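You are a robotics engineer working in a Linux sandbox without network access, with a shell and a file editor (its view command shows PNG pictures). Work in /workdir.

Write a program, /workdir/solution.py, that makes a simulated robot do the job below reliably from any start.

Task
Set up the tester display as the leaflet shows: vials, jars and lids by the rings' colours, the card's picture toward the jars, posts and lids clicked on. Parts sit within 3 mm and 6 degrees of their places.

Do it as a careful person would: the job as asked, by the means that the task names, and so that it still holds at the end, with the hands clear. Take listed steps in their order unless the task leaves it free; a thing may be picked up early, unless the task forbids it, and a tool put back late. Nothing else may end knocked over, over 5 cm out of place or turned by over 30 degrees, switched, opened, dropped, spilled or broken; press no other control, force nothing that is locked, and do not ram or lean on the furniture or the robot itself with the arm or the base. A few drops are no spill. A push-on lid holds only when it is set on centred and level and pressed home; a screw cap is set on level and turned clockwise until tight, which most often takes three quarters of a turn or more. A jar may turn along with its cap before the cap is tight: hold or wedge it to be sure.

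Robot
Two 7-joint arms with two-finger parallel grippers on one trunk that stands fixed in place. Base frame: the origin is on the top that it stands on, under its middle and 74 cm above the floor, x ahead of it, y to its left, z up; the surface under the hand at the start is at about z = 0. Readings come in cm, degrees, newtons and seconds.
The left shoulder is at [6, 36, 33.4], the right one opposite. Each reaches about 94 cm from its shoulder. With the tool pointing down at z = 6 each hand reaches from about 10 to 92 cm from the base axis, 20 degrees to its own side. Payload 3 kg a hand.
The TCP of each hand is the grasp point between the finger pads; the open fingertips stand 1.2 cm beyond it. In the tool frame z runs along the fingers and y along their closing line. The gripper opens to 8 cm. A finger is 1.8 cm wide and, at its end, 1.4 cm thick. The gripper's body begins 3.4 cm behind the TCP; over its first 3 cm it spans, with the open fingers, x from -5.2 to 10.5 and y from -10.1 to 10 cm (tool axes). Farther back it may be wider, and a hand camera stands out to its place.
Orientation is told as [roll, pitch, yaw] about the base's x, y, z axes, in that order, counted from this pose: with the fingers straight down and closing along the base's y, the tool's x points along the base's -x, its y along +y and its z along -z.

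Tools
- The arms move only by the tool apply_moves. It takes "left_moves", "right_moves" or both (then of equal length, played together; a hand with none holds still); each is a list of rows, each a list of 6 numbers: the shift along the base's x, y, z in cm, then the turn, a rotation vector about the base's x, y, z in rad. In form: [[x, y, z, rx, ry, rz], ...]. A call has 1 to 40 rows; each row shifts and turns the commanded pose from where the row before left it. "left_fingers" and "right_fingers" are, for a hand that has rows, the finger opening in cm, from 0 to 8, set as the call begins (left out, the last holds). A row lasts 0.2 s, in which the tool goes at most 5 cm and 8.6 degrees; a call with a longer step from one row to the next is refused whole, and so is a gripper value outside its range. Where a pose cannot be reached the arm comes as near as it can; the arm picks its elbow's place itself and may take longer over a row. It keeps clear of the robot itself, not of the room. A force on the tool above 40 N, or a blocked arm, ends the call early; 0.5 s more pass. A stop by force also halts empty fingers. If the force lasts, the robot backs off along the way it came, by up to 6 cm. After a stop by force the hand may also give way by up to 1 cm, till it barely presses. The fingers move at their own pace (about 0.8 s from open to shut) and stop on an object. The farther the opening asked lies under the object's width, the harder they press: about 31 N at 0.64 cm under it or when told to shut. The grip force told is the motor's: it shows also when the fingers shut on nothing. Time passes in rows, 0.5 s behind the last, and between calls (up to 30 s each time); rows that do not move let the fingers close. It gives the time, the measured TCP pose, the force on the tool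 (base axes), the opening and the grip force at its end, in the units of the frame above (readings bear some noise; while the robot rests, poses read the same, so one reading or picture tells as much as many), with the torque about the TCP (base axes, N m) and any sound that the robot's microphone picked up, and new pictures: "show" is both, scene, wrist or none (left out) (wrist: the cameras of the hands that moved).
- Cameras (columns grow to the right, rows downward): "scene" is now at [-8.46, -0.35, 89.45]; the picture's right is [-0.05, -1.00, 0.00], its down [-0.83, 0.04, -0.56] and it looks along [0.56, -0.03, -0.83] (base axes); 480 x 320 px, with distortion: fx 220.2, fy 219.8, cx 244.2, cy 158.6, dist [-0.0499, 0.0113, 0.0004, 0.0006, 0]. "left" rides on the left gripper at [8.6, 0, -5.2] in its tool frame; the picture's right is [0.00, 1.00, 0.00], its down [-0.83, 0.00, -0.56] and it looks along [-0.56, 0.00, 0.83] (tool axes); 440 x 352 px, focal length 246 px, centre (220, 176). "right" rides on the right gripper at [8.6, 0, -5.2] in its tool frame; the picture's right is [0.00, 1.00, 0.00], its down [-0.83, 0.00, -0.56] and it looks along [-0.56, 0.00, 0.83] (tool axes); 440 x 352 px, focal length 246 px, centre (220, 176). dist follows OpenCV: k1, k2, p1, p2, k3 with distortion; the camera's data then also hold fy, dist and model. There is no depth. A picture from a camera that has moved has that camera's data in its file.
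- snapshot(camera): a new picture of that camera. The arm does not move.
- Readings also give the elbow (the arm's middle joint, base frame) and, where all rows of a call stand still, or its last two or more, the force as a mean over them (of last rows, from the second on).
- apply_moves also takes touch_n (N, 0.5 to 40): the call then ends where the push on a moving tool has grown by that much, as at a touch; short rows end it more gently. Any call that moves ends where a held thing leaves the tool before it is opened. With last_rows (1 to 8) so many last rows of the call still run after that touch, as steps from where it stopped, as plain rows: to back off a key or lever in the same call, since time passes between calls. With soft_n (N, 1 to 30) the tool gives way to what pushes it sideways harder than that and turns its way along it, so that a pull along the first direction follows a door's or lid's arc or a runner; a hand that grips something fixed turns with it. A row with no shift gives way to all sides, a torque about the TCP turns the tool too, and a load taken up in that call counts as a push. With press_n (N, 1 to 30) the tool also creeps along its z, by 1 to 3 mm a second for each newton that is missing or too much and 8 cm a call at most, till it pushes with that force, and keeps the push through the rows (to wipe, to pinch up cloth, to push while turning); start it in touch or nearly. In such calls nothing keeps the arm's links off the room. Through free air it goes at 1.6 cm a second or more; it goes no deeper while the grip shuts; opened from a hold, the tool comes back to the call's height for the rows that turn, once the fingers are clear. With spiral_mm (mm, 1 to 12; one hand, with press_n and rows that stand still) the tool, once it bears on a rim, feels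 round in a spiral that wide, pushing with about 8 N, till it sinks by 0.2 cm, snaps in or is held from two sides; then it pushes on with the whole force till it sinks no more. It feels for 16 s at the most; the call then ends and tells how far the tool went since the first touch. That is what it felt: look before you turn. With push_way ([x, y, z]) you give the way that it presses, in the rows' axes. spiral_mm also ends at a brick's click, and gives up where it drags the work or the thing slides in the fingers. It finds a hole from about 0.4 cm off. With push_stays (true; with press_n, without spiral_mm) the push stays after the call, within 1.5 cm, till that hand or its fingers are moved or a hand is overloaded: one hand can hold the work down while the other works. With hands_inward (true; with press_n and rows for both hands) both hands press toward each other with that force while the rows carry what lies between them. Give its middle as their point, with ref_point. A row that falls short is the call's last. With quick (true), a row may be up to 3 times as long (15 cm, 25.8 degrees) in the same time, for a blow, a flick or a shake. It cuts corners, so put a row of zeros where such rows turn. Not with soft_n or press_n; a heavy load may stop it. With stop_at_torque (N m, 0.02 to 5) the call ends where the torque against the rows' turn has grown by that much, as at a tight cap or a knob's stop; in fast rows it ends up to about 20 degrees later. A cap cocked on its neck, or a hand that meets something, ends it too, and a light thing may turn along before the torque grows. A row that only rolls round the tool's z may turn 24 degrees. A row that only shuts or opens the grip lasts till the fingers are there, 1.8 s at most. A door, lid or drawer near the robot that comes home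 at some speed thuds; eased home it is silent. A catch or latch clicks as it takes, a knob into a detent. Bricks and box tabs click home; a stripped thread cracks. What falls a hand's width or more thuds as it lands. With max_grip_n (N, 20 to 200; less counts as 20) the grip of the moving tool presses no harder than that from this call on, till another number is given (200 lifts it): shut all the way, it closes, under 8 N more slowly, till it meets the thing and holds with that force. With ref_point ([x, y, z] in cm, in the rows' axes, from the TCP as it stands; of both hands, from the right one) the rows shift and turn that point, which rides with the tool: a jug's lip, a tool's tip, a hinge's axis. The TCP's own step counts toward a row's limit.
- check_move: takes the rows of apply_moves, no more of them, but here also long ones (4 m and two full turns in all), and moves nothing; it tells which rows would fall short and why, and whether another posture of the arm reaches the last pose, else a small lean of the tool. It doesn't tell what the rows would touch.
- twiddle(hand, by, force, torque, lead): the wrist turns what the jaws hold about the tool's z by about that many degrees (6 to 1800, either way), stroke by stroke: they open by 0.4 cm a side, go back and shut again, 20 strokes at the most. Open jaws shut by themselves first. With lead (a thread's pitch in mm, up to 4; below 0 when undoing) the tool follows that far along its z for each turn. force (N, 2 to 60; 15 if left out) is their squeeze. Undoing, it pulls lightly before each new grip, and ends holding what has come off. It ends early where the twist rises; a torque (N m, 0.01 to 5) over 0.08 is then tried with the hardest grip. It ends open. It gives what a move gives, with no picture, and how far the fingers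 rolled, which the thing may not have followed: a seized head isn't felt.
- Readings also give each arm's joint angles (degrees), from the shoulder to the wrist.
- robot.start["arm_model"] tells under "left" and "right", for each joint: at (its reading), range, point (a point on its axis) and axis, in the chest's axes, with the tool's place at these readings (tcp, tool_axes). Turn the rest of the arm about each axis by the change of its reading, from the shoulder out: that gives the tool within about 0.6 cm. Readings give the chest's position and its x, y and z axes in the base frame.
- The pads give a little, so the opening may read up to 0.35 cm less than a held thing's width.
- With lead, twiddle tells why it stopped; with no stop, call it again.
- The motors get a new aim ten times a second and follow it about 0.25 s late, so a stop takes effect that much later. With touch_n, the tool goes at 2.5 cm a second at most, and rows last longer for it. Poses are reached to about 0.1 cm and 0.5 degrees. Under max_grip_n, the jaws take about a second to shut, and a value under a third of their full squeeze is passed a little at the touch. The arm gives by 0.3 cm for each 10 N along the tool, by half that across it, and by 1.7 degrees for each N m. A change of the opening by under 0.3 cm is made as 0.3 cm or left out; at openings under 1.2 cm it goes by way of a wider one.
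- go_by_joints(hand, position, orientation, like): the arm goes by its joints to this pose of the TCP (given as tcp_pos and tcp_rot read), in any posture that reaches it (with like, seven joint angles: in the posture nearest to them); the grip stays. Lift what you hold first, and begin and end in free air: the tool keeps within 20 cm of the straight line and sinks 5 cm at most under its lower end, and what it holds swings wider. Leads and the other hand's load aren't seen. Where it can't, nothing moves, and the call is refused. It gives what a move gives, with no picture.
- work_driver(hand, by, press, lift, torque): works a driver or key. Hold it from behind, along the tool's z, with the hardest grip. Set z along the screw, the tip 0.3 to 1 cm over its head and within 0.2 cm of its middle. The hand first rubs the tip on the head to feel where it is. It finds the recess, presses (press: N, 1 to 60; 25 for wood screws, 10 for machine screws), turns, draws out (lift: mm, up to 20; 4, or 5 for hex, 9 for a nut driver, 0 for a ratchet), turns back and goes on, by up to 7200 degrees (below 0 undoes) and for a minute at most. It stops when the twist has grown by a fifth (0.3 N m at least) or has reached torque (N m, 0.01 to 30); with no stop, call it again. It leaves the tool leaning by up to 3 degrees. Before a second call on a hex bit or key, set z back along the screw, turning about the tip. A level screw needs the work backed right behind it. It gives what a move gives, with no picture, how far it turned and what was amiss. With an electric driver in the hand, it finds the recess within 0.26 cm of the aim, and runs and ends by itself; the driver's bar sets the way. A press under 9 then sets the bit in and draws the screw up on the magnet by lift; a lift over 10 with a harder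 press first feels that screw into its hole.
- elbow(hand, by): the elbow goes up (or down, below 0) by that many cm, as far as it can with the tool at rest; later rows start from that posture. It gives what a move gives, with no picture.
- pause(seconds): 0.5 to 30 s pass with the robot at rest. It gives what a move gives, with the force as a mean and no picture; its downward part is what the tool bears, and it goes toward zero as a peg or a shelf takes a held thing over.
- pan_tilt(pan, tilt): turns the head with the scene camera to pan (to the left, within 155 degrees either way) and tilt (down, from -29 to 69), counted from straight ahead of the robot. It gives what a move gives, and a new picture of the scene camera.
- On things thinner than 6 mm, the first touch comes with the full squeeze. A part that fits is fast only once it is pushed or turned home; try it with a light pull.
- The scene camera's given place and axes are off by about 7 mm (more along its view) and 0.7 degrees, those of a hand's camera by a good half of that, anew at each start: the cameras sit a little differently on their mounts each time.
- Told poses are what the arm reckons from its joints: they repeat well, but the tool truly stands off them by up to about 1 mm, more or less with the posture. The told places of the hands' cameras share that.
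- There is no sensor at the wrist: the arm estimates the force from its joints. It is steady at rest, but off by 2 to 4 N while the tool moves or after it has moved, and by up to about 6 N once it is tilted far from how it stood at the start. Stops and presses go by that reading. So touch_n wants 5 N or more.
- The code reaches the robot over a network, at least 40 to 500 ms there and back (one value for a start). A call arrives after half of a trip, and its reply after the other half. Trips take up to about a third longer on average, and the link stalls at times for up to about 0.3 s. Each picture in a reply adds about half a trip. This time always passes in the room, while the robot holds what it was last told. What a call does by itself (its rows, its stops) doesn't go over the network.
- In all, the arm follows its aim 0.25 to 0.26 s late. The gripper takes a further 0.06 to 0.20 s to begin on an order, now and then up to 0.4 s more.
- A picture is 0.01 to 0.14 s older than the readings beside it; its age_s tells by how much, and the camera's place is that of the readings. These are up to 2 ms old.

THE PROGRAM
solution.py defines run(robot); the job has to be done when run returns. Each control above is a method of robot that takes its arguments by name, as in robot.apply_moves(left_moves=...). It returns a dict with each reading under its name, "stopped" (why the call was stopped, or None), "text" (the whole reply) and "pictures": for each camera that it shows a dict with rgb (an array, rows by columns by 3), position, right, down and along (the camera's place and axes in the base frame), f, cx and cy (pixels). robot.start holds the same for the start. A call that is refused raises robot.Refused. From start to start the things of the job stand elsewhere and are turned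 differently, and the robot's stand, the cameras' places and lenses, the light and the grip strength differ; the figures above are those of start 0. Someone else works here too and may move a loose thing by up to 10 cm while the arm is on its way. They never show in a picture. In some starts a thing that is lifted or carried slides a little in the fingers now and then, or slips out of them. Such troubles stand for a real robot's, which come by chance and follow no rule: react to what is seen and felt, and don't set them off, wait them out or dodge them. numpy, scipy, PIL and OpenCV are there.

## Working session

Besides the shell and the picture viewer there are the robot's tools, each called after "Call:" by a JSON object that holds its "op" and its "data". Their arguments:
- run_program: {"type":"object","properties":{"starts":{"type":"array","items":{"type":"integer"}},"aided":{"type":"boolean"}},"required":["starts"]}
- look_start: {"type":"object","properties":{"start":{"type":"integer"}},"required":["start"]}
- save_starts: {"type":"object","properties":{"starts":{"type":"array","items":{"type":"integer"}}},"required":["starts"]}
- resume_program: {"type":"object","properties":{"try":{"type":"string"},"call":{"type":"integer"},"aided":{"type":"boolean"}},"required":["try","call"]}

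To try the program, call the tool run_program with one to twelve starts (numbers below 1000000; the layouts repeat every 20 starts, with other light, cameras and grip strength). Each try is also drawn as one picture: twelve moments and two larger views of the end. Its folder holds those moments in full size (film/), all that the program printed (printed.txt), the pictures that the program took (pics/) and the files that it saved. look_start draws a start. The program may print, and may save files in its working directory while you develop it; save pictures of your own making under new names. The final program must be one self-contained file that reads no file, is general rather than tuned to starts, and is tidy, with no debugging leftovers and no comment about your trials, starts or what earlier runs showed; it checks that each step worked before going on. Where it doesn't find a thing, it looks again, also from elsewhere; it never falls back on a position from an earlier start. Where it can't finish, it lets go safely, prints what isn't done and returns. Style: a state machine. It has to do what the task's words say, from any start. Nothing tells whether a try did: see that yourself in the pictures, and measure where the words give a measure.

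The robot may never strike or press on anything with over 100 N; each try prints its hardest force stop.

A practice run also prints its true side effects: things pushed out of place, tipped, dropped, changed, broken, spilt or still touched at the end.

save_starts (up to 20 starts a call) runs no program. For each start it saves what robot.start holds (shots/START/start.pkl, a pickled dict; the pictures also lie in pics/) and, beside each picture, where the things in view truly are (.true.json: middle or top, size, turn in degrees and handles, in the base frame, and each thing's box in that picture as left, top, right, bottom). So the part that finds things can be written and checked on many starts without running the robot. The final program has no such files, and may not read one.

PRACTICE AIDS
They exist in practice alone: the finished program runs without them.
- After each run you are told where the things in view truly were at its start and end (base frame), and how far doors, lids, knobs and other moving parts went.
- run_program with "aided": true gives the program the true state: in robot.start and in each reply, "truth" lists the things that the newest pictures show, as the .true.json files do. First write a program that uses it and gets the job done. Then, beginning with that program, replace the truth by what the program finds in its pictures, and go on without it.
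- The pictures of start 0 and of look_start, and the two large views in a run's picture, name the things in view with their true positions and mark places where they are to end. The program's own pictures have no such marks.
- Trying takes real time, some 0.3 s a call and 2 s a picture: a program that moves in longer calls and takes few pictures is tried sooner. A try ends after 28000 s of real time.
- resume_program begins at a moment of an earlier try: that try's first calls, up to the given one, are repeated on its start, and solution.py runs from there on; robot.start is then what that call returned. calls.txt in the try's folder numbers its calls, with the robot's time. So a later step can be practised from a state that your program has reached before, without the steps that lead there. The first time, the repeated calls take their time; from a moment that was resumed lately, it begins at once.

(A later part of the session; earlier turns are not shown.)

```bash
cd /workdir/dev; cat p3_vision.py
```

```text
# ----------------------------------------------------------------------------------- vision

CHANNELS = (*COLOURS, "coloured", "wood", "neutral", "light")


@cache
def look_of(paint):
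    """What a paint is expected to show in a view's channels: on a side, and on a face that looks up."""
    lights = {"white": (0.3, 1.0), "grey": (-0.5, 0.3), "shade": (-0.6, -0.6), "black": (-1.3, -1.3), "steel": (0.2, 0.2),
              "wood": (-0.5, 0.3)}.get(paint, (0.0, 0.0))
    blends = {None: {"wood": 0.4, "neutral": 0.6}, "print": {"teal": 0.45, "neutral": 0.55},
              "pale": {"teal": 0.22, "wood": 0.2, "neutral": 0.58}}
    shares = blends.get(paint, {paint if paint in CHANNELS else "neutral": 1.0})
    return [[shares.get(channel, 0.0) for channel in CHANNELS[:-1]] + [light] for light in lights]


def looks_along(shape, pose, eye, rays):
    """How far off a posed shape is along each ray (inf beside it), and what the channels should show there."""
    reach, index, face = shape.cast(apply(inverse(pose), eye), rays @ pose[:3, :3])
    upward = np.abs(pose[2, :3]).argmax()
    lit = face == (upward if shape.symmetry or upward == 2 else 0)
    looks = np.array([look_of(solid.paint) for solid in shape.solids] + [look_of(shape.ground)])
    return reach, looks[index, lit.astype(int)]


def ramp(value, start, end):
    return np.clip((value - start) / (end - start), 0, 1)


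def white_balance(rgb):
    """Channel gains that turn the prevailing colour of a picture, that of the table, into grey."""
    pixels = rgb[rgb.shape[0] // 12:rgb.shape[0] * 2 // 3].reshape(-1, 3).astype(float)
    pixels = pixels[(pixels.max(axis=1) < 235) & (pixels.min(axis=1) > 25)]
    tints = np.log(pixels) - np.log(pixels).mean(axis=1, keepdims=True)
    tint = np.median(tints, axis=0)
    for reach in (0.2, 0.12, 0.08):
        off = np.linalg.norm(tints - tint, axis=1)
        tint = np.median(tints[off <= max(reach, np.percentile(off, 10))], axis=0)
    return np.exp(tint.max() - tint)


class View:
    """A picture, the camera's pose, and for each pixel how much it looks like each paint."""

    def __init__(self, picture, gains, mount=None):
        rgb, self.focal = np.asarray(picture["rgb"], np.uint8), picture["f"]
        self.centre = np.array([picture["cx"], picture["cy"]]) - 0.5
        if picture.get("dist") is not None:
            ideal = np.array([[self.focal, 0, self.centre[0]], [0, self.focal, self.centre[1]], [0, 0, 1]])
            lens = ideal.copy()
            lens[1, 1] = picture.get("fy", self.focal)
            rgb = cv2.undistort(rgb, lens, np.asarray(picture["dist"], float), None, ideal)
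        axes = Rotation.from_matrix(np.array([picture[key] for key in ("right", "down", "along")]).T)
        self.told = pose_of(picture["position"], axes.as_matrix())
        self.pose = self.told if mount is None else self.told @ mount
        self.size = np.array(rgb.shape[1::-1])
        self.linear = (rgb.astype(np.float32) / 255) ** 2
        self.channels, self.yellow = self.classify(cv2.GaussianBlur(rgb.astype(np.float32) / 255, (0, 0), 0.6), gains)
        self.blurred, self.blockers = {}, []

    @staticmethod
    def classify(rgb, gains):
        rgb = rgb * gains.astype(np.float32)
        rgb = np.minimum(rgb, max(1.0, float(gains.max()) * 0.9))
        hue = cv2.cvtColor(rgb, cv2.COLOR_RGB2HSV)[..., 0]
        strength = np.ptp(rgb, axis=2) / (rgb.max(axis=2) + 0.04)

        def tint(middle, width, faint):
            return ramp(np.abs(wrap(hue - middle)), 1.7 * width, width) * ramp(strength, faint, faint + 0.2)

        warm = tint(28, 13, 0.2)
        deep = ramp((rgb[..., 0] - rgb[..., 1]) / (rgb[..., 0] + 0.04), 0.31, 0.42)
        colours = [tint(338, 16, 0.12), tint(168, 25, 0.12), warm * deep, tint(272, 22, 0.1)]
        light = np.log(rgb.mean(axis=2) + 0.05)
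        channels = [*colours, np.max(colours, axis=0), warm * (1 - deep), ramp(strength, 0.42, 0.17), light]
        return np.stack(channels, axis=-1).astype(np.float32), tint(50, 5, 0.55)

    @property
    def eye(self):
        return self.pose[:3, 3]

    def project(self, points):
        local = (points - self.eye) @ self.pose[:3, :3]
        return local[..., :2] / np.maximum(local[..., 2:], 1e-3) * self.focal + self.centre

    def on_level(self, pixels, z):
        """Where the rays through these pixels meet the height z."""
        rays = np.column_stack([(pixels - self.centre) / self.focal, np.ones(len(pixels))]) @ self.pose[:3, :3].T
        return self.eye + rays * ((z - self.eye[2]) / np.minimum(rays[:, 2], -1e-3))[:, None]

    def inside(self, pixels, margin=3):
        return np.all((pixels > margin) & (pixels < self.size - 1 - margin), axis=-1)

    def channels_at(self, pixels, blur=0):
        if blur not in self.blurred:
            self.blurred[blur] = cv2.blur(self.channels, (2 * blur + 1, 2 * blur + 1))
        pixels = np.clip(pixels + 0.5, 0, self.size - 1).astype(np.int32)
        return self.blurred[blur].reshape(-1, len(CHANNELS)).take(pixels[..., 1] * self.size[0] + pixels[..., 0], axis=0)

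    def near_paint(self, points, paint, pixels):
        size = 2 * int(pixels) + 1
        mask = cv2.dilate((self.channels[..., CHANNELS.index(paint)] > 0.5).astype(np.uint8), np.ones((size, size)))
        column, row = np.rint(self.project(points)).astype(int).T
        return mask[row, column] > 0

    def may_hide(self, shape, pose, bodies):
        """Those of the bodies, and of the view's own blockers, that are in line with a shape."""
        def cone(shape, pose):
            toward = apply(pose, shape.middle) - self.eye
            return unit(toward), np.arcsin(min(1.0, (shape.radius + 1) / np.linalg.norm(toward)))

        axis, width = cone(shape, pose)
        bodies = [(body, *cone(*body)) for body in [*self.blockers, *bodies]]
        return [body for body, toward, wide in bodies if toward @ axis > np.cos(min(np.pi, width + wide))]

    def meets(self, points, bodies):
        """On the rays through these points: how far behind each the nearest body is, and its look."""
        rays, reach = unit(points - self.eye), np.linalg.norm(points - self.eye, axis=1)
        nearest, looks = np.full(len(points), np.inf), np.zeros((len(points), len(CHANNELS)))
        for shape, pose in bodies:
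            toward = apply(pose, shape.middle) - self.eye
            near = np.flatnonzero(toward @ toward - (rays @ toward) ** 2 < shape.radius ** 2)
            if len(near):
                met, look = looks_along(shape, pose, self.eye, rays[near])
                nearer = met < nearest[near]
                nearest[near[nearer]], looks[near[nearer]] = met[nearer], look[nearer]
        return nearest - reach, looks


@dataclass
class Outline:
    """Points on the lines that a shape shows to an eye, in the shape's frame."""
    points: np.ndarray
    across: np.ndarray      # unit vectors across the lines, square to the line of sight
    length: np.ndarray      # less than 1 for foreshortened lines
    looks: np.ndarray       # what the channels should show on either side
    own: np.ndarray         # whether that side lies on the shape

    @property
    def step(self):
        return self.looks[:, 0] - self.looks[:, 1]

    @property
    def matters(self):
        return np.minimum((self.step ** 2).sum(axis=1), 1) * self.length

    def only(self, keep):
        return Outline(*(values[keep] for values in vars(self).values()))

    def distinct(self):
        return self.only(((self.step ** 2).sum(axis=1) > 0.12) & (self.matters > 0.03))


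def outline_of(shape, pose, eye, spacing, blur):
    points, tangents = shape.edges(apply(inverse(pose), eye), spacing)
    sights = points - apply(inverse(pose), eye)
    across = np.cross(unit(sights), tangents)
    across, length = unit(across), np.linalg.norm(across, axis=1)

    def either_side(offset):
        rays = unit(sights[:, None] + across[:, None] * [[offset], [-offset]]).reshape(-1, 3)
        met, looks = looks_along(shape, pose, eye, rays @ pose[:3, :3].T)
        return met.reshape(-1, 2) - np.linalg.norm(sights, axis=1)[:, None], looks.reshape(-1, 2, len(CHANNELS))

    behind, sharp = either_side(0.015)
    shows = (np.abs(behind).min(axis=1) < 0.3) & (behind.max(axis=1) > -0.1)
    points, sights, across, length, sharp = (values[shows] for values in (points, sights, across, length, sharp))
    behind, looks = either_side(blur)
    outline = Outline(points, across, length, looks, np.isfinite(behind))
    return outline.only(((sharp[:, 0] - sharp[:, 1] - 0.5 * outline.step) * outline.step).sum(axis=1) > 0).distinct()


def evidence(step, measured):
    """How well measured changes across lines agree with the expected ones, 1 at best."""
    return np.clip(np.einsum("...c,...c", unit(step).astype(np.float32), measured) / 0.6, -0.5, 1)


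@dataclass
class Match:
    pose: np.ndarray
    quality: float = 0.0        # the share of the outline in view that the picture bears out
    in_view: float = 0.0        # the share of the outline that is in the picture and not hidden
    covariance: np.ndarray = None

    @property
    def score(self):
        return self.quality * min(1.0, 0.25 + self.in_view / 1.2)


def find_edges(view, outline, pose, reach):
    """Looks across the outline for edges: their offsets in pixels, their weights, the normals."""
    points = apply(pose, outline.points)
    pixels = view.project(points)
    normals = unit(view.project(points + 0.01 * outline.across @ pose[:3, :3].T) - pixels)
    offsets = np.arange(-reach - 1.5, reach + 1.6, 0.5)
    line = pixels[:, None] + normals[:, None] * offsets[:, None]
    along = normals[:, None, ::-1] * [0.8, -0.8]
    profile = sum(cv2.remap(view.linear, (line + k * along).astype(np.float32), None, cv2.INTER_CUBIC,
                            borderMode=cv2.BORDER_REPLICATE) for k in (-1, 0, 1)) / 3
    slope = np.linalg.norm(profile[:, 2:] - profile[:, :-2], axis=2)
    before, middle, after = slope[:, 1:-3], slope[:, 2:-2], slope[:, 3:-1]
    level = np.linalg.norm(profile[:, 6:] + profile[:, :-6], axis=2) / 2 + 0.02
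    channels = view.channels_at(line)
    agrees = evidence(outline.step[:, None], channels[:, 6:] - channels[:, :-6])
    weight = (middle >= before) & (middle > after)
    weight = weight * ramp(middle / level, 0.03, 0.2) * ramp(agrees, 0.0, 0.4)
    best = (weight * np.exp(-(offsets[3:-3] / (reach + 0.5)) ** 2)).argmax(axis=1)
    at = np.arange(len(best)), best
    bend = np.minimum(before[at] - 2 * middle[at] + after[at], -1e-9)
    return offsets[3:-3][best] + np.clip(0.25 * (before[at] - after[at]) / bend, -0.3, 0.3), weight[at], normals


def visible_outline(view, shape, pose, bodies):
    """The part of a shape's outline that the view should show among the bodies, and its share of the whole."""
    pixel = max(np.linalg.norm(apply(pose, shape.middle) - view.eye), 8.0) / view.focal
    whole = outline_of(shape, pose, view.eye, 3 * pixel, 1.3 * pixel)
    sides = whole.points[:, None] + whole.across[:, None] * [[2.5 * pixel], [-2.5 * pixel]]
    behind, backdrop = view.meets(apply(pose, sides).reshape(-1, 3), bodies)
    behind, backdrop = behind.reshape(-1, 2), backdrop.reshape(whole.looks.shape)
    whole.looks = np.where((np.isfinite(behind) & ~whole.own)[..., None], backdrop, whole.looks)
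    shows = view.inside(view.project(apply(pose, whole.points))) & (behind.min(axis=1) > -0.25 - 5 * pixel)
    return whole.only(shows).distinct(), shows.mean() if len(shows) else 0.0


def bias_of(view, shape, pose):
    """The covariance of what no number of edge points averages out: blur, shading and the camera's own error."""
    sight = apply(pose, shape.middle) - view.eye
    distance, size = np.linalg.norm(sight), np.sort(shape.half)[1:].mean()
    edge = 0.01 + 0.25 * distance / view.focal
    about_middle = covariance_of([0.03 + 0.003 * distance] * 3 + [0.1 + np.degrees(edge / size)] * 3)
    about_middle[:3, :3] += np.outer(sight, sight) * (edge / size) ** 2
    to_origin = np.eye(6)
    to_origin[:3, 3:] = np.cross(np.eye(3), pose[:3, :3] @ shape.middle)
    return to_origin @ about_middle @ to_origin.T


def fit(view, shape, pose, doubt, blockers=(), reaches=(5, 3, 2, 1.5, 1.5)):
    """Moves a shape, within the covariance `doubt`, until its outline lies on the picture's edges."""
    anchor, stiffness = pose, np.linalg.inv(doubt)
    blockers = view.may_hide(shape, pose, blockers)
    for reach in reaches:
        outline, in_view = visible_outline(view, shape, pose, blockers)
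        if len(outline.points) < 12:
            return Match(pose)
        offsets, weights, normals = find_edges(view, outline, pose, reach)
        points = apply(pose, outline.points)
        pixels = view.project(points)
        shifts = np.column_stack([((view.project(points + 1e-4 * axis) - pixels) * normals).sum(axis=1) / 1e-4
                                  for axis in np.eye(3)])
        jacobian = np.hstack([shifts, np.cross(points - pose[:3, 3], shifts)])
        trust = weights * outline.matters
        trust = trust / 0.3 ** 2 / max(1.0, np.sqrt(trust.sum() / 10))
        twist, pull = np.zeros(6), stiffness @ twist_between(pose, anchor)
        for slack in np.geomspace(reach, max(0.5, reach / 4), 5):
            robust = trust / (1 + ((offsets - jacobian @ twist) / slack) ** 2) ** 2
            covariance = np.linalg.inv(jacobian.T @ (jacobian * robust[:, None]) + stiffness)
            twist = covariance @ (jacobian.T @ (robust * offsets) + pull)
        pose = nudged(pose, twist)
    on_edge = np.minimum(2 * weights, 1) * ramp(np.abs(offsets - jacobian @ twist), 1.3, 0.6)
    pinning = outline.matters[:, None] * outline.across ** 2
    pinned = ((on_edge @ pinning + 1) / (pinning.sum(axis=0) + 1))[shape.half.argmax()]
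    sides = view.channels_at(pixels[:, None] + normals[:, None] * np.array([1.5, -1.5])[:, None])
    paints = outline.looks[outline.own][:, :-1].argmax(axis=1)
    shown = sides[outline.own][np.arange(len(paints)), paints]
    painted = min(np.mean(shown[paints == paint]) + 2.0 / np.sum(paints == paint) for paint in np.unique(paints))
    quality = np.average(on_edge, weights=outline.matters) * ramp(painted, 0.0, 0.4) * ramp(pinned, -0.2, 0.5)
    return Match(pose, quality, in_view, covariance + bias_of(view, shape, pose))


def template_of(shape, pose, eye, slack):
    """A thinned outline for searching, kept for eyes that look from about the same direction."""
    toward = apply(inverse(pose), eye) - shape.middle
    key = (np.abs(pose[2, :3]).argmax(), round(np.degrees(np.arctan2(toward[1], toward[0])) / 15), round(np.log(slack) * 3),
           round(np.degrees(np.arccos(unit(toward)[2])) / 8), round(np.log(np.linalg.norm(toward)) * 4))
    if key not in shape.templates:
        outline = outline_of(shape, pose, eye, slack, 0.7 * slack)
        draw = np.random.default_rng(0).random(len(outline.matters)) ** (1 / outline.matters)
        shape.templates[key] = outline.only(np.argsort(-draw)[:96])
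    return shape.templates[key]


def grid(middle, radius, step, height):
    line = np.arange(-radius, radius + step / 2, step)
    x, y = np.meshgrid(line, line)
    return np.stack([x + middle[0], y + middle[1], 0 * x + height], axis=-1)[np.hypot(x, y) <= radius + step]


def search(view, shape, rest, middle, radius, paint=None, count=4):
    """The likeliest poses of a shape that rests as in `rest`, turned anyhow, within `radius` of `middle`."""
    shape = shape.cue
    centre = apply(rest, shape.middle)
    rest = shifted(rest, -centre * [1, 1, 0])
    distance = np.linalg.norm(view.eye - [middle[0], middle[1], centre[2]])
    slack = max(2 * distance / view.focal, shape.radius / 14)
    spots = grid(middle, radius, 1.4 * slack, centre[2])
    spots = spots[view.inside(view.project(spots))]
    if paint is not None:
        spots = spots[view.near_paint(spots, paint, shape.half[:2].max() * view.focal / distance)]
    period = shape.symmetry if tilt_of(rest) < 45 else 360
    span = np.linalg.norm(apply(rest, shape.skin)[:, :2], axis=1).max()
    yaws = np.linspace(0, period, max(1, int(np.radians(period) * span / slack / 1.2)), endpoint=False)
    tiles = np.floor(spots[:, :2] / (0.3 * distance))
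    found = []
    for tile in np.unique(tiles, axis=0):
        for yaw in yaws:
            origins, turned = spots[(tiles == tile).all(axis=1)] * [1, 1, 0], upright(0, 0, 0, yaw) @ rest
            template = template_of(shape, turned, view.eye - origins.mean(axis=0), slack)
            points, across = apply(turned, template.points), slack * template.across @ turned[:3, :3].T
            total, blur = np.zeros(len(origins)), int(0.8 * slack * view.focal / np.linalg.norm(view.eye - origins[0]))
            for stage, keep in ((slice(0, 16), 20 + len(origins) // 8), (slice(16, 48), 10), (slice(48, 96), 2)):
                ahead, behind = (view.project(origins[:, None] + points[stage] + side * across[stage]) for side in (1, -1))
                agrees = evidence(template.step[stage], view.channels_at(ahead, blur) - view.channels_at(behind, blur))
                total = total + np.where(view.inside(ahead), agrees, 0.15).sum(axis=1)
                best = np.argsort(-total)[:keep]
                origins, total = origins[best], total[best]
            found += [(score / max(len(points), 24), shifted(turned, origin)) for score, origin in zip(total, origins)]
    poses = []
    for _, pose in sorted(found, key=lambda entry: -entry[0]):
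        if len(poses) < count and all(shape.separation(pose, other) > 4 * slack for other in poses):
            poses.append(pose)
    return poses
```

```bash
cd /workdir/dev; cat p4_arm.py p5_world.py
```

```text
# ------------------------------------------------------------------------------------- arms

FLYING_HEIGHT = 34.0                # above everything on the table
STILL = np.zeros((1, 6))


class Trouble(Exception):
    """A step did not work out."""


def heading_of(tool):
    return float(np.degrees(np.arctan2(-tool[0, 1], tool[1, 1])))


class Arm:
    """One arm: its kinematics, its latest readings and its plain moves."""

    def __init__(self, robot, name):
        self.robot, self.name = robot, name
        model = robot.start["arm_model"][name]
        chest = pose_of(robot.start["chest position"], np.array(robot.start["chest axes"]).T)
        self.zero, self.limits = np.array(model["at"]), np.array(model["range"])
        self.axes, self.points = unit(model["axis"]) @ chest[:3, :3].T, apply(chest, model["point"])
        self.tool = chest @ pose_of(model["tcp"], Rotation.from_matrix(np.array(model["tool_axes"]).T).as_matrix())
        self.shoulder = self.points[1]
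        self.gains, self.mount = np.ones(3), np.eye(4)
        self.held = self.hold = None        # the thing in the fingers, and its pose in the tool's frame
        self.parked, self.heard = False, []
        self.read(robot.start)
        self.aim = self.pose                # the commanded pose, which the tool follows within a dead band

    def read(self, reply):
        def reading(key):
            return np.array(reply[f"{self.name}_{key}"], float)

        self.pose = pose_of(reading("tcp_pos"), turn("xyz", reading("tcp_rot")) @ TOOL_DOWN)
        self.joints, self.force, self.gap = reading("joint angles"), reading("wrist_force"), float(reading("finger_gap"))
        if reply.get("heard"):
            self.heard.append(reply["heard"])
        if self.held:
            self.held.pose = self.pose @ self.hold
        return reply

    def forward(self, joints):
        """The tool's pose at these joint angles, and each joint's axis and a point on it."""
        moved, axes, points = np.eye(4), [], []
        for axis, point, angle in zip(self.axes, self.points, np.radians(joints - self.zero)):
            axes.append(moved[:3, :3] @ axis)
            points.append(apply(moved, point))
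            spin = cv2.Rodrigues(axis * angle)[0]
            moved = moved @ pose_of(point - spin @ point, spin)
        return moved @ self.tool, np.array(axes), np.array(points)

    def bearing_of(self, tool):
        wrist = apply(tool, (0, 0, -20)) - self.shoulder
        return float(np.degrees(np.arctan2(wrist[1], wrist[0])))

    def solve(self, goal):
        """The joint angles that reach a tool pose with the elbow up, or None."""
        joints = np.array([self.bearing_of(goal) * self.axes[0, 2], 15, 0, 115, 0, 55, 0])
        joints[6] = (heading_of(goal) - heading_of(self.forward(joints)[0])) * np.sign(self.axes[6, 2])
        moving = [0, 1, 3, 4, 5, 6]
        for _ in range(20):
            tool, axes, points = self.forward(joints)
            error = twist_between(tool, goal) * [1, 1, 1, 30, 30, 30]
            if np.abs(error).max() < 0.1:
                joints[6] = wrap(joints[6] - self.limits[6].mean()) + self.limits[6].mean()
                return joints if self.leeway(joints) > 0 else None
            jacobian = np.hstack([np.cross(axes, tool[:3, 3] - points), 30 * axes])[moving].T
            step = np.linalg.solve(jacobian.T @ jacobian + np.eye(6), jacobian.T @ error)
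            joints[moving] += np.degrees(step) / max(1.0, np.abs(step).max() / 0.5)
        return None

    def leeway(self, joints):
        """By how many degrees a posture stays off the joints' limits and off the stretched arm."""
        return min((joints - self.limits[:, 0]).min() - 3, (self.limits[:, 1] - joints).min() - 3, joints[3] - 35)

    def swing(self, start, goal):
        """The change of heading from the tool's present pose to a goal that keeps the wrist in range."""
        change, joints = wrap(heading_of(goal) - heading_of(start)), self.solve(goal)
        if joints is None:
            return change
        likely = self.bearing_of(goal) - self.bearing_of(start) + (joints[6] - self.joints[6]) * np.sign(self.axes[6, 2])
        return likely + wrap(change - likely)

    def line(self, start, goal, step=4.0, angle=8.0):
        """Tool poses from `start` to `goal`, at most `step` cm and `angle` degrees apart."""
        swing = self.swing(start, goal)
        rest = twist_between(start, pose_of(goal[:3, 3], turn("z", -swing) @ goal[:3, :3]))
        count = int(max(np.linalg.norm(rest[:3]) / step, (abs(swing) + np.degrees(np.linalg.norm(rest[3:]))) / angle)) + 1
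        return [nudged(nudged(start, share * rest), [0, 0, 0, 0, 0, share * np.radians(swing)])
                for share in np.linspace(0, 1, count + 1)]

    def play(self, rows, fingers=None, **options):
        if fingers is not None:
            options[f"{self.name}_fingers"] = float(np.clip(fingers, 0, 8))
        self.parked = False
        for first in range(0, len(rows), 40):
            batch = np.array(rows[first:first + 40])
            reply = self.read(self.robot.apply_moves(**{f"{self.name}_moves": batch.tolist()}, **options))
            for row in batch:
                self.aim = nudged(self.aim, row)
            if reply["stopped"] or "press_n" in options or self.miss(self.aim) > 0.5:
                self.aim = self.pose
                break
        return reply

    def steer(self, goal, step=4.0, **options):
        poses = self.line(self.aim, goal, step)
        return self.play([twist_between(*pair) for pair in zip(poses, poses[1:])], **options)

    def miss(self, goal):
        twist = twist_between(self.pose, goal)
        return np.linalg.norm(twist[:3]) + 10 * np.linalg.norm(twist[3:])

    def glide(self, goal, step=4.0, **options):
        """Goes straight to a pose through free air."""
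        for _ in range(2):
            reply = self.steer(goal, step, **options)
            if reply["stopped"]:
                raise Trouble(f"the {self.name} hand was stopped: {reply['stopped']}")
            if self.miss(goal) < 0.5:
                return
        raise Trouble(f"the {self.name} hand does not reach its goal")

    def rise(self, height, step=4.0):
        if self.pose[2, 3] < height - 0.5:
            self.glide(self.within_reach(self.aim, height), step)

    def within_reach(self, tool, height):
        """The tool pose at another height, drawn toward the middle of the arm's range if need be."""
        tool = raised(tool, height)
        outward = (tool[:3, 3] - self.shoulder) * [1, 1, 0]
        poses = [shifted(tool, share * (55 * unit(outward) - outward)) for share in np.linspace(0, 0.6, 7)]
        return next((pose for pose in poses if self.solve(pose) is not None), tool)

    def fly(self, goal):
        """Takes the empty hand over everything to above a goal, and the elbow up."""
        self.rise(FLYING_HEIGHT)
        above = self.within_reach(goal, max(FLYING_HEIGHT, goal[2, 3]))
        joints = self.solve(above)
        if joints is None:
            raise Trouble(f"the {self.name} hand has no posture for its goal")
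        orientation = Rotation.from_matrix(above[:3, :3] @ TOOL_DOWN).as_euler("xyz", degrees=True)
        self.parked = False
        self.read(self.robot.go_by_joints(hand=self.name, position=above[:3, 3].tolist(),
                                          orientation=orientation.tolist(), like=joints.tolist()))
        self.aim = above if self.miss(above) < 0.5 else self.pose

    def park(self):
        """Swings the arm out to its own side."""
        if not self.parked:
            bearing = 35 * np.sign(self.shoulder[1])
            place = self.shoulder * [1, 1, 0] + turn("z", bearing) @ [44, 0, 42]
            self.fly(pose_of(place, tool_axes(bearing)))
            self.parked = True

    def set_fingers(self, opening):
        self.play(STILL, fingers=opening)

    def touch_down(self, goal, newtons=7.0, step=0.25):
        """Goes toward a pose until it touches something; tells whether it did."""
        return bool(self.steer(goal, step, touch_n=newtons)["stopped"])

    def press(self, newtons, seconds, **options):
        """Keeps up a downward push of that strength."""
        self.play(STILL.repeat(round(5 * seconds), axis=0), press_n=newtons, push_way=[0, 0, -1], **options)

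    def picture(self):
        return self.robot.snapshot(camera=self.name)["pictures"][self.name]

    def view(self, picture=None):
        view = View(picture or self.picture(), self.gains, self.mount)
        view.blockers = [(fingers_shape(self.gap), self.pose)]
        return view


# ------------------------------------------------------------------------------------ world

WORK_RADIUS = 55.0                  # the parts lie within this distance of the plinth
LOOSE = covariance_of((0.8, 0.8, 0.4, 3, 3, 8))
STANDING = covariance_of((0.5, 0.5, 0.1, 0.3, 0.3, 2))
SEATED = covariance_of((0.15, 0.15, 0.04, 0.3, 0.3, 1))
SURE, LIKELY = 0.6, 0.45            # scores for a new find, and for a thing seen where it is expected


@dataclass(eq=False)
class Thing:
    kind: str
    shape: Shape
    colour: str = None
    base: "Thing" = None            # what it is to be set on
    seat: np.ndarray = None         # its place there, in the base's frame
    pose: np.ndarray = None
    doubt: np.ndarray = None        # the pose's covariance, in the thing's own axes
    score: float = 0.0              # of the match that found it; 0 while it is missing
    placed: bool = False
    tries: int = 0

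    def __str__(self):
        return f"{self.colour} {self.kind}" if self.colour else self.kind

    @property
    def middle(self):
        return apply(self.pose, self.shape.middle)

    def believe(self, pose, covariance):
        frame = np.kron(np.eye(2), pose[:3, :3])
        self.pose, self.doubt = pose, frame.T @ covariance @ frame

    def observe(self, match):
        """Blends a match into the estimate, or starts afresh from it where the two disagree."""
        pose, covariance = match.pose, match.covariance
        if self.score:
            frame = np.kron(np.eye(2), self.pose[:3, :3])
            known = frame @ self.doubt @ frame.T
            twist, weight = twist_between(self.pose, pose), np.linalg.inv(known + covariance)
            if twist @ weight @ twist < 25:
                pose, covariance = nudged(self.pose, known @ weight @ twist), known - known @ weight @ known
        self.believe(pose, covariance)
        self.score = max(self.score, match.score)

    def resting_pose(self):
        """The estimate without a tilt that is too small to be real; a round thing that lies has -x up."""
        pose, axis = self.pose, self.pose[:3, 2]
        if tilt_of(pose) < 45 and np.linalg.norm(axis[:2]) * self.shape.radius < 0.15:
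            pose = pose_of(axes=turn("z", yaw_of(pose)))
        elif tilt_of(pose) >= 45 and not self.shape.symmetry:
            pose = pose_of(axes=turn("z", np.degrees(np.arctan2(axis[1], axis[0]))) @ turn("y", tilt_of(pose)))
        return pose_of(self.middle - pose[:3, :3] @ self.shape.middle, pose[:3, :3])


def rests_of(thing):
    """The ways in which a thing may rest on the table or a board, the usual one first."""
    rests = [upright(0, 0, BOARD_TOP / 2)]
    if thing.kind == "vial":
        rests.append(pose_of((0, 0, BOARD_TOP / 2 + thing.shape.half[0]), turn("y", 90)))
    return rests


def shows_picture(view, pose):
    """Whether the card's picture is on its side of -y; None if the view is too flat to tell."""
    eye = apply(inverse(pose), view.eye)
    x, z = np.meshgrid(np.linspace(-8.5, 8.5, 18), np.linspace(3.2, 7.6, 6))
    points = np.column_stack([x.ravel(), np.full(x.size, 0.2 * np.sign(eye[1])), z.ravel()])
    pixels = view.project(apply(pose, points))
    clear = view.inside(pixels) & (view.meets(apply(pose, points), view.blockers)[0] > 0)
    if abs(unit(eye - points.mean(axis=0))[1]) < 0.25 or clear.mean() < 0.5:
        return None
    return bool((view.channels_at(pixels[clear])[:, CHANNELS.index("teal")].mean() > 0.2) == (eye[1] < 0))


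class World:
    """What is known to be on the table."""

    def __init__(self, fixtures):
        self.plinth = Thing("plinth", plinth_shape(COLOURS))
        self.parts, self.fixtures = [], list(fixtures)

    def list_parts(self, ring_colours):
        """The parts and their places, in the leaflet's order."""
        plinth = self.plinth
        riser = Thing("riser", riser_shape(), None, plinth, upright(0, RISER_ROW, PLINTH_TOP))
        columns = list(zip(ring_colours, COLUMNS))
        jars = [Thing("jar", jar_shape(colour), colour, plinth, upright(x, RING_ROW, PLINTH_TOP)) for colour, x in columns]
        self.parts = [
            *(Thing("post", post_shape(), None, plinth, upright(x, POST_ROW, PLINTH_TOP)) for x in both_ways(POST_SPAN)),
            riser,
            Thing("card", card_shape(), None, plinth, upright(0, POST_ROW, PLINTH_TOP + SLOT_FLOOR)),
            *(Thing("vial", vial_shape(colour), colour, riser, upright(x, 0, RISER_TOP)) for colour, x in columns),
            *jars,
            *(Thing("lid", lid_shape(jar.colour), jar.colour, jar, upright(0, 0, JAR_SHOULDER)) for jar in jars)]

    def bodies(self, *but):
        """Everything to keep off, a missing part included where it was last seen."""
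        things = [thing for thing in (self.plinth, *self.parts) if thing.pose is not None and thing not in but]
        return [(thing.shape, thing.pose) for thing in things] + self.fixtures

    def carry_along(self, base, pose):
        """Gives a thing a new pose, and moves what is set on it likewise."""
        for part in self.parts:
            if part.placed and part.base is base:
                self.carry_along(part, pose @ inverse(base.pose) @ part.pose)
        base.pose = pose

    def match(self, view, thing, doubt=LOOSE):
        return fit(view, thing.shape, thing.pose, doubt, self.bodies(thing))

    def find(self, view, thing, middle, radius):
        """The best match for a thing in a region, unless a surer find stands there already."""
        best, others = Match(np.eye(4)), self.bodies(thing)
        last_seen = [] if thing.pose is None else [thing.pose]
        for rest in rests_of(thing):
            for pose in search(view, thing.shape, rest, middle, radius, thing.colour) + last_seen:
                match = fit(view, thing.shape, pose, LOOSE, others, reaches=(7, 4, 3, 2, 1.5))
                if match.score > max(best.score, SURE) and all(
                        rival is not self.plinth and not rival.placed and rival.score < match.score - 0.1
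                        for rival in self.in_the_way(thing, match.pose)):
                    best = match
            if best.score > 0.8:
                break
        return best

    def in_the_way(self, thing, pose):
        return [other for other in (self.plinth, *self.parts) if other is not thing and other.score
                and gap_between(thing.shape, pose, other.shape, other.pose, 0.0) < -0.35]

    def discover(self, view, thing, middle, radius):
        match = self.find(view, thing, middle, radius)
        if match.score:
            for rival in self.in_the_way(thing, match.pose):
                rival.score = 0.0
            if thing.pose is not None:
                match.pose = thing.shape.nearest_alike(match.pose, thing.pose)
            thing.score = 0.0
            thing.observe(match)
        return bool(match.score)

    def follow(self, view, thing):
        """Brings a loose thing's pose up to date. False if the view should show it and does not."""
        match = self.match(view, thing)
        if match.in_view < 0.4:
            return True
        if match.quality > LIKELY:
            thing.observe(match)
            return True
        return self.discover(view, thing, thing.middle, 12.0)

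    def update(self, view, but=()):
        """Follows the loose parts near the camera; gives those that are no longer where they were."""
        near = [part for part in self.parts if part.score and not part.placed and part not in but
                and np.linalg.norm(part.middle - view.eye) < 48 and view.inside(view.project(part.middle))]
        return [part for part in near if not self.follow(view, part)]

    def scan(self, view, middle, radius):
        """Searches a region for all the missing parts, the large ones first."""
        for _ in range(2):
            missing = sorted((part for part in self.parts if not part.score), key=lambda part: part.colour is not None)
            if not [part for part in missing if self.discover(view, part, middle, radius)]:
                break

    def places_to_search(self, scene):
        """Spots that together cover the work area, first those that show the most wood and colour."""
        points = grid(self.plinth.middle, WORK_RADIUS, 1.5, 1.5)
        points = points[scene.inside(scene.project(points))]
        seen = scene.channels_at(scene.project(points))
        weights = 0.03 + seen[:, CHANNELS.index("wood")] + 10 * seen[:, CHANNELS.index("coloured")]
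        spots = grid(self.plinth.middle, WORK_RADIUS - 15, 4.0, 1.5)
        cover = ramp(np.linalg.norm(spots[:, None] - points, axis=2), 26, 8)
        for _ in range(10):
            best = (cover @ weights).argmax()
            weights = weights * (1 - cover[best]) ** 2
            yield spots[best]


def clutter_in(scene, middle):
    """The yellow cloth that lies beside the work, as columns to keep off."""
    points = grid(middle, WORK_RADIUS + 10, 1.0, 4.0)
    points = points[scene.inside(scene.project(points))]
    column, row = np.rint(scene.project(points)).astype(int).T
    cells, counts = np.unique(np.round(points[scene.yellow[row, column] > 0.5, :2] / 5), axis=0, return_counts=True)
    return [(Shape([Tube("cloth", 3.0, (0, 7.0))]), upright(*(5 * cell), 0)) for cell in cells[counts > 10]]


def best_match(view, shape, middle, radius):
    """The best match for a large thing that stands on the table."""
    doubt = covariance_of((2, 2, 0.5, 0.7, 0.7, 6))
    matches = [fit(view, shape, pose, doubt, reaches=(9, 6, 4, 3, 2, 1.5))
               for pose in search(view, shape, np.eye(4), middle, radius)]
    return max(matches, key=lambda match: match.score, default=Match(np.eye(4)))


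def read_rings(views, poses):
    """The turn (0 or 180) that puts the plinth's rings on its side of -y, and their colours along x."""
    angle = np.linspace(0, 2 * np.pi, 24, endpoint=False)
    circle = np.column_stack([2.13 * np.cos(angle), 2.13 * np.sin(angle), np.full(len(angle), 2.0)])
    rings = np.array([circle + [x, RING_ROW, 0] for x in COLUMNS])
    readings = []
    for flip in (0, 180):
        shown = 0
        for view, pose in zip(views, poses):
            points = apply(pose @ upright(0, 0, 0, flip), rings)
            shown = shown + view.channels_at(view.project(points))[..., :len(COLOURS)].mean(axis=1) / len(views)
        order = linear_sum_assignment(-shown)
        readings.append((shown[order].mean(), flip, [COLOURS[index] for index in order[1]]))
    strength, flip, colours = max(readings)
    if strength < 0.15:
        raise Trouble("the rings' colours cannot be made out")
    return flip, colours


def calibrate(views, matches):
    """How a hand's camera really sits on its mount, and the pose of the thing that all views show."""
    start = upright(*matches[0].pose[:2, 3], 0, yaw_of(matches[0].pose))
    spreads = np.array([0.6, 0.6, 0.6, *np.radians([0.7] * 3), 9, 9, 0.04, *np.radians([0.1, 0.1, 30])])
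    weights = [np.linalg.cholesky(np.linalg.inv(match.covariance)).T for match in matches]

    def residuals(values):
        mount, pose = nudged(np.eye(4), values[:6]), nudged(start, values[6:])
        misses = [weight @ twist_between(match.pose, view.pose @ inverse(view.told @ mount) @ pose)
                  for view, match, weight in zip(views, matches, weights)]
        return np.concatenate([*misses, values / spreads])

    values = least_squares(residuals, np.zeros(12), x_scale=spreads, loss="soft_l1", f_scale=2.0).x
    return nudged(np.eye(4), values[:6]), nudged(start, values[6:])
```

```bash
cd /workdir/dev; cat p6_plan.py
```

```text
# --------------------------------------------------------------------------------- planning


@dataclass(frozen=True)
class Grip:
    """Where the TCP is in the part's frame, how the hand is turned there, and the width it spans."""
    x: float
    z: float
    width: float
    heading: float = 0.0
    lean: float = 0.0
    cost: float = 0.0

    @property
    def pose(self):
        return pose_of((self.x, 0, self.z), tool_axes(self.heading, self.lean))


GRIPS = {
    "post": [Grip(0, 6.0, 1.8), Grip(0, 6.0, 2.6, heading=90, cost=0.4), Grip(0, 6.4, 1.8, lean=15, cost=0.6)],
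    "riser": [Grip(0, 2.8, 4.4), Grip(2.9, 4.3, 2.94, heading=90, cost=1.5), Grip(-2.9, 4.3, 2.94, heading=90, cost=1.5)],
    "card": [Grip(0, 7.2, 0.4), Grip(0, 7.2, 0.4, heading=180)],
    "vial": [Grip(0, 3.6, 2.2, lean=10), Grip(0, 5.6, 1.44, lean=10, cost=0.3),
             *(Grip(-0.55, z, width, lean=lean, cost=1.0 + abs(lean - 48) / 20)
               for z, width in ((5.4, 1.44), (3.2, 2.2)) for lean in (48, 43, 55))],
    "jar": [Grip(0, 2.35, 3.74, lean=8), Grip(0, 2.45, 3.74, lean=16, cost=0.4), Grip(0, 2.35, 3.74, cost=0.4)],
    "lid": [Grip(0, 1.5, 3.76, lean=8), Grip(0, 1.6, 3.76, lean=16, cost=0.4), Grip(0, 1.45, 3.76, cost=0.4)]}
SINKS = {"post": 0.93, "riser": 1.15, "card": 1.8, "vial": 1.2, "jar": 0.77, "lid": 0.7}    # how deep each goes in
CLICKS = ("post", "lid")
PICK_PLAY, RELEASE_PLAY = 1.3, 0.6  # by how much the fingers open beyond a part's width


@dataclass
class Plan:
    arm: Arm
    grip: Grip
    pick: np.ndarray        # tool poses
    place: np.ndarray
    cost: float


def clearance(shapes, tool, bodies, enough=2.0):
    """The least gap between shapes that ride on the tool and the bodies."""
    return min([enough] + [gap_between(shape, tool @ hold, *body, enough) for shape, hold in shapes for body in bodies])


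def hand_shapes(opening):
    return [(HAND_BODY, np.eye(4)), (fingers_shape(opening), np.eye(4))]


def stance_cost(arm, tool, hand, bodies):
    """How awkward it is to have the hand at a pose: inf if it touches something or is out of reach."""
    lowest = [apply(tool, shape.skin)[:, 2].min() for shape, _ in hand]
    if lowest[0] < BOARD_TOP + 0.2 or lowest[1] < 0.05:
        return np.inf
    postures = [arm.solve(shifted(tool, lift * UP)) for lift in (0, 8)]
    if any(joints is None for joints in postures):
        return np.inf
    gap = clearance(hand, tool, bodies)
    elbow, wrist = arm.forward(postures[0])[2][[3, 5]]
    forearm = np.linspace(elbow, wrist, 6)
    gap = min([gap] + [shape.distance(apply(inverse(pose), forearm)) - 7.5 for shape, pose in bodies if shape.radius > 15])
    if gap < 0.15:
        return np.inf
    return 1.5 * max(0.0, 1.3 - gap) ** 2 + max(0.0, 1 - min(map(arm.leeway, postures)) / 25) ** 2


def cheapest(options, cost_of, limit=np.inf):
    """Of (least cost, option) pairs, the one whose full cost is lowest and under the limit."""
    best = limit, None
    for least, option in sorted(options, key=lambda entry: entry[0]):
        if least >= best[0] - 0.02:
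            break
        cost = least + cost_of(option)
        if cost < best[0]:
            best = cost, option
    return best


def spins_of(thing):
    period = 360 if thing.kind == "card" else thing.shape.symmetry or 15
    return [upright(0, 0, 0, spin) for spin in range(0, 360, period)]


def plan_place(world, arm, thing, hold, width, limit=np.inf):
    """The cost and the tool pose for setting a thing on its seat; the camera best looks from the display's front."""
    tools = [thing.base.pose @ thing.seat @ spin @ inverse(hold) for spin in spins_of(thing)]
    front, hand, bodies = yaw_of(world.plinth.pose) + 90, hand_shapes(width + RELEASE_PLAY), world.bodies(thing)
    options = [(0.3 * abs(wrap(heading_of(tool) - front)) / 90 * (not thing.shape.symmetry), tool) for tool in tools]
    return cheapest(options, lambda tool: stance_cost(arm, tool, hand, bodies), limit)


def plan_transfer(world, arms, thing):
    """The best hand and grip for taking a thing to its seat, or None."""
    best, rest, bodies = None, thing.resting_pose(), world.bodies(thing)
    for grip in GRIPS[thing.kind]:
        hand = hand_shapes(grip.width + PICK_PLAY)
        picks = [rest @ spin @ grip.pose for spin in spins_of(thing)]
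        picks = [tool for tool in picks if abs(tool[2, 1]) < 0.3 and tool[2, 2] < -0.5]
        for arm in sorted(arms, key=lambda arm: np.linalg.norm(arm.shoulder - thing.middle)) if picks else ():
            least = grip.cost + np.linalg.norm(arm.shoulder - thing.middle) / 100
            limit = best.cost - least if best else np.inf
            place_cost, place = plan_place(world, arm, thing, inverse(grip.pose), grip.width, limit)
            if place is None:
                continue
            wrist = arm.solve(place)[6] + (arm.bearing_of(place) - heading_of(place)) * np.sign(arm.axes[6, 2])
            options = []
            for tool in picks:
                angle = wrist + (heading_of(tool) - arm.bearing_of(tool)) * np.sign(arm.axes[6, 2])
                angle = wrap(angle - arm.limits[6].mean()) + arm.limits[6].mean()
                options.append((0.4 * abs(angle - arm.solve(place)[6]) / 180, tool))
            pick_cost, pick = cheapest(options, lambda tool: stance_cost(arm, tool, hand, bodies), limit - place_cost)
            if pick is not None:
                best = Plan(arm, grip, pick, place, least + place_cost + pick_cost)
    return best


def plan_look(world, arms, point, distance, lean, headings):
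    """The hand and tool pose from which a camera sees a point, given (cost, heading) pairs."""
    options = []
    for cost, heading in headings:
        axes = tool_axes(heading, lean)
        tool = pose_of(point - axes @ apply(CAMERA_IN_TOOL, (0, -0.08 * distance, distance)), axes)
        options += [(cost + np.linalg.norm(arm.shoulder - point) / 50, (arm, tool)) for arm in arms]
    hand, bodies = hand_shapes(8), world.bodies()
    return cheapest(options, lambda option: 3 * stance_cost(*option, hand, bodies))[1]


def plan_route(arm, goal, bodies):
    """The lowest height at which the hand and its load can cross to above a goal."""
    shapes = hand_shapes(arm.gap) + ([(arm.held.shape, arm.hold)] if arm.held else [])
    hangs = arm.pose[2, 3] - min(apply(arm.pose @ hold, shape.skin)[:, 2].min() for shape, hold in shapes)
    height = max(arm.pose[2, 3], goal[2, 3], hangs + BOARD_TOP + 2.0)
    path = arm.line(arm.pose, goal, 2.0, 8.0)
    for tool in path:
        while height < FLYING_HEIGHT and clearance(shapes, raised(tool, height), bodies, 1.5) < 1.5:
            height += 1.0
    return height
```

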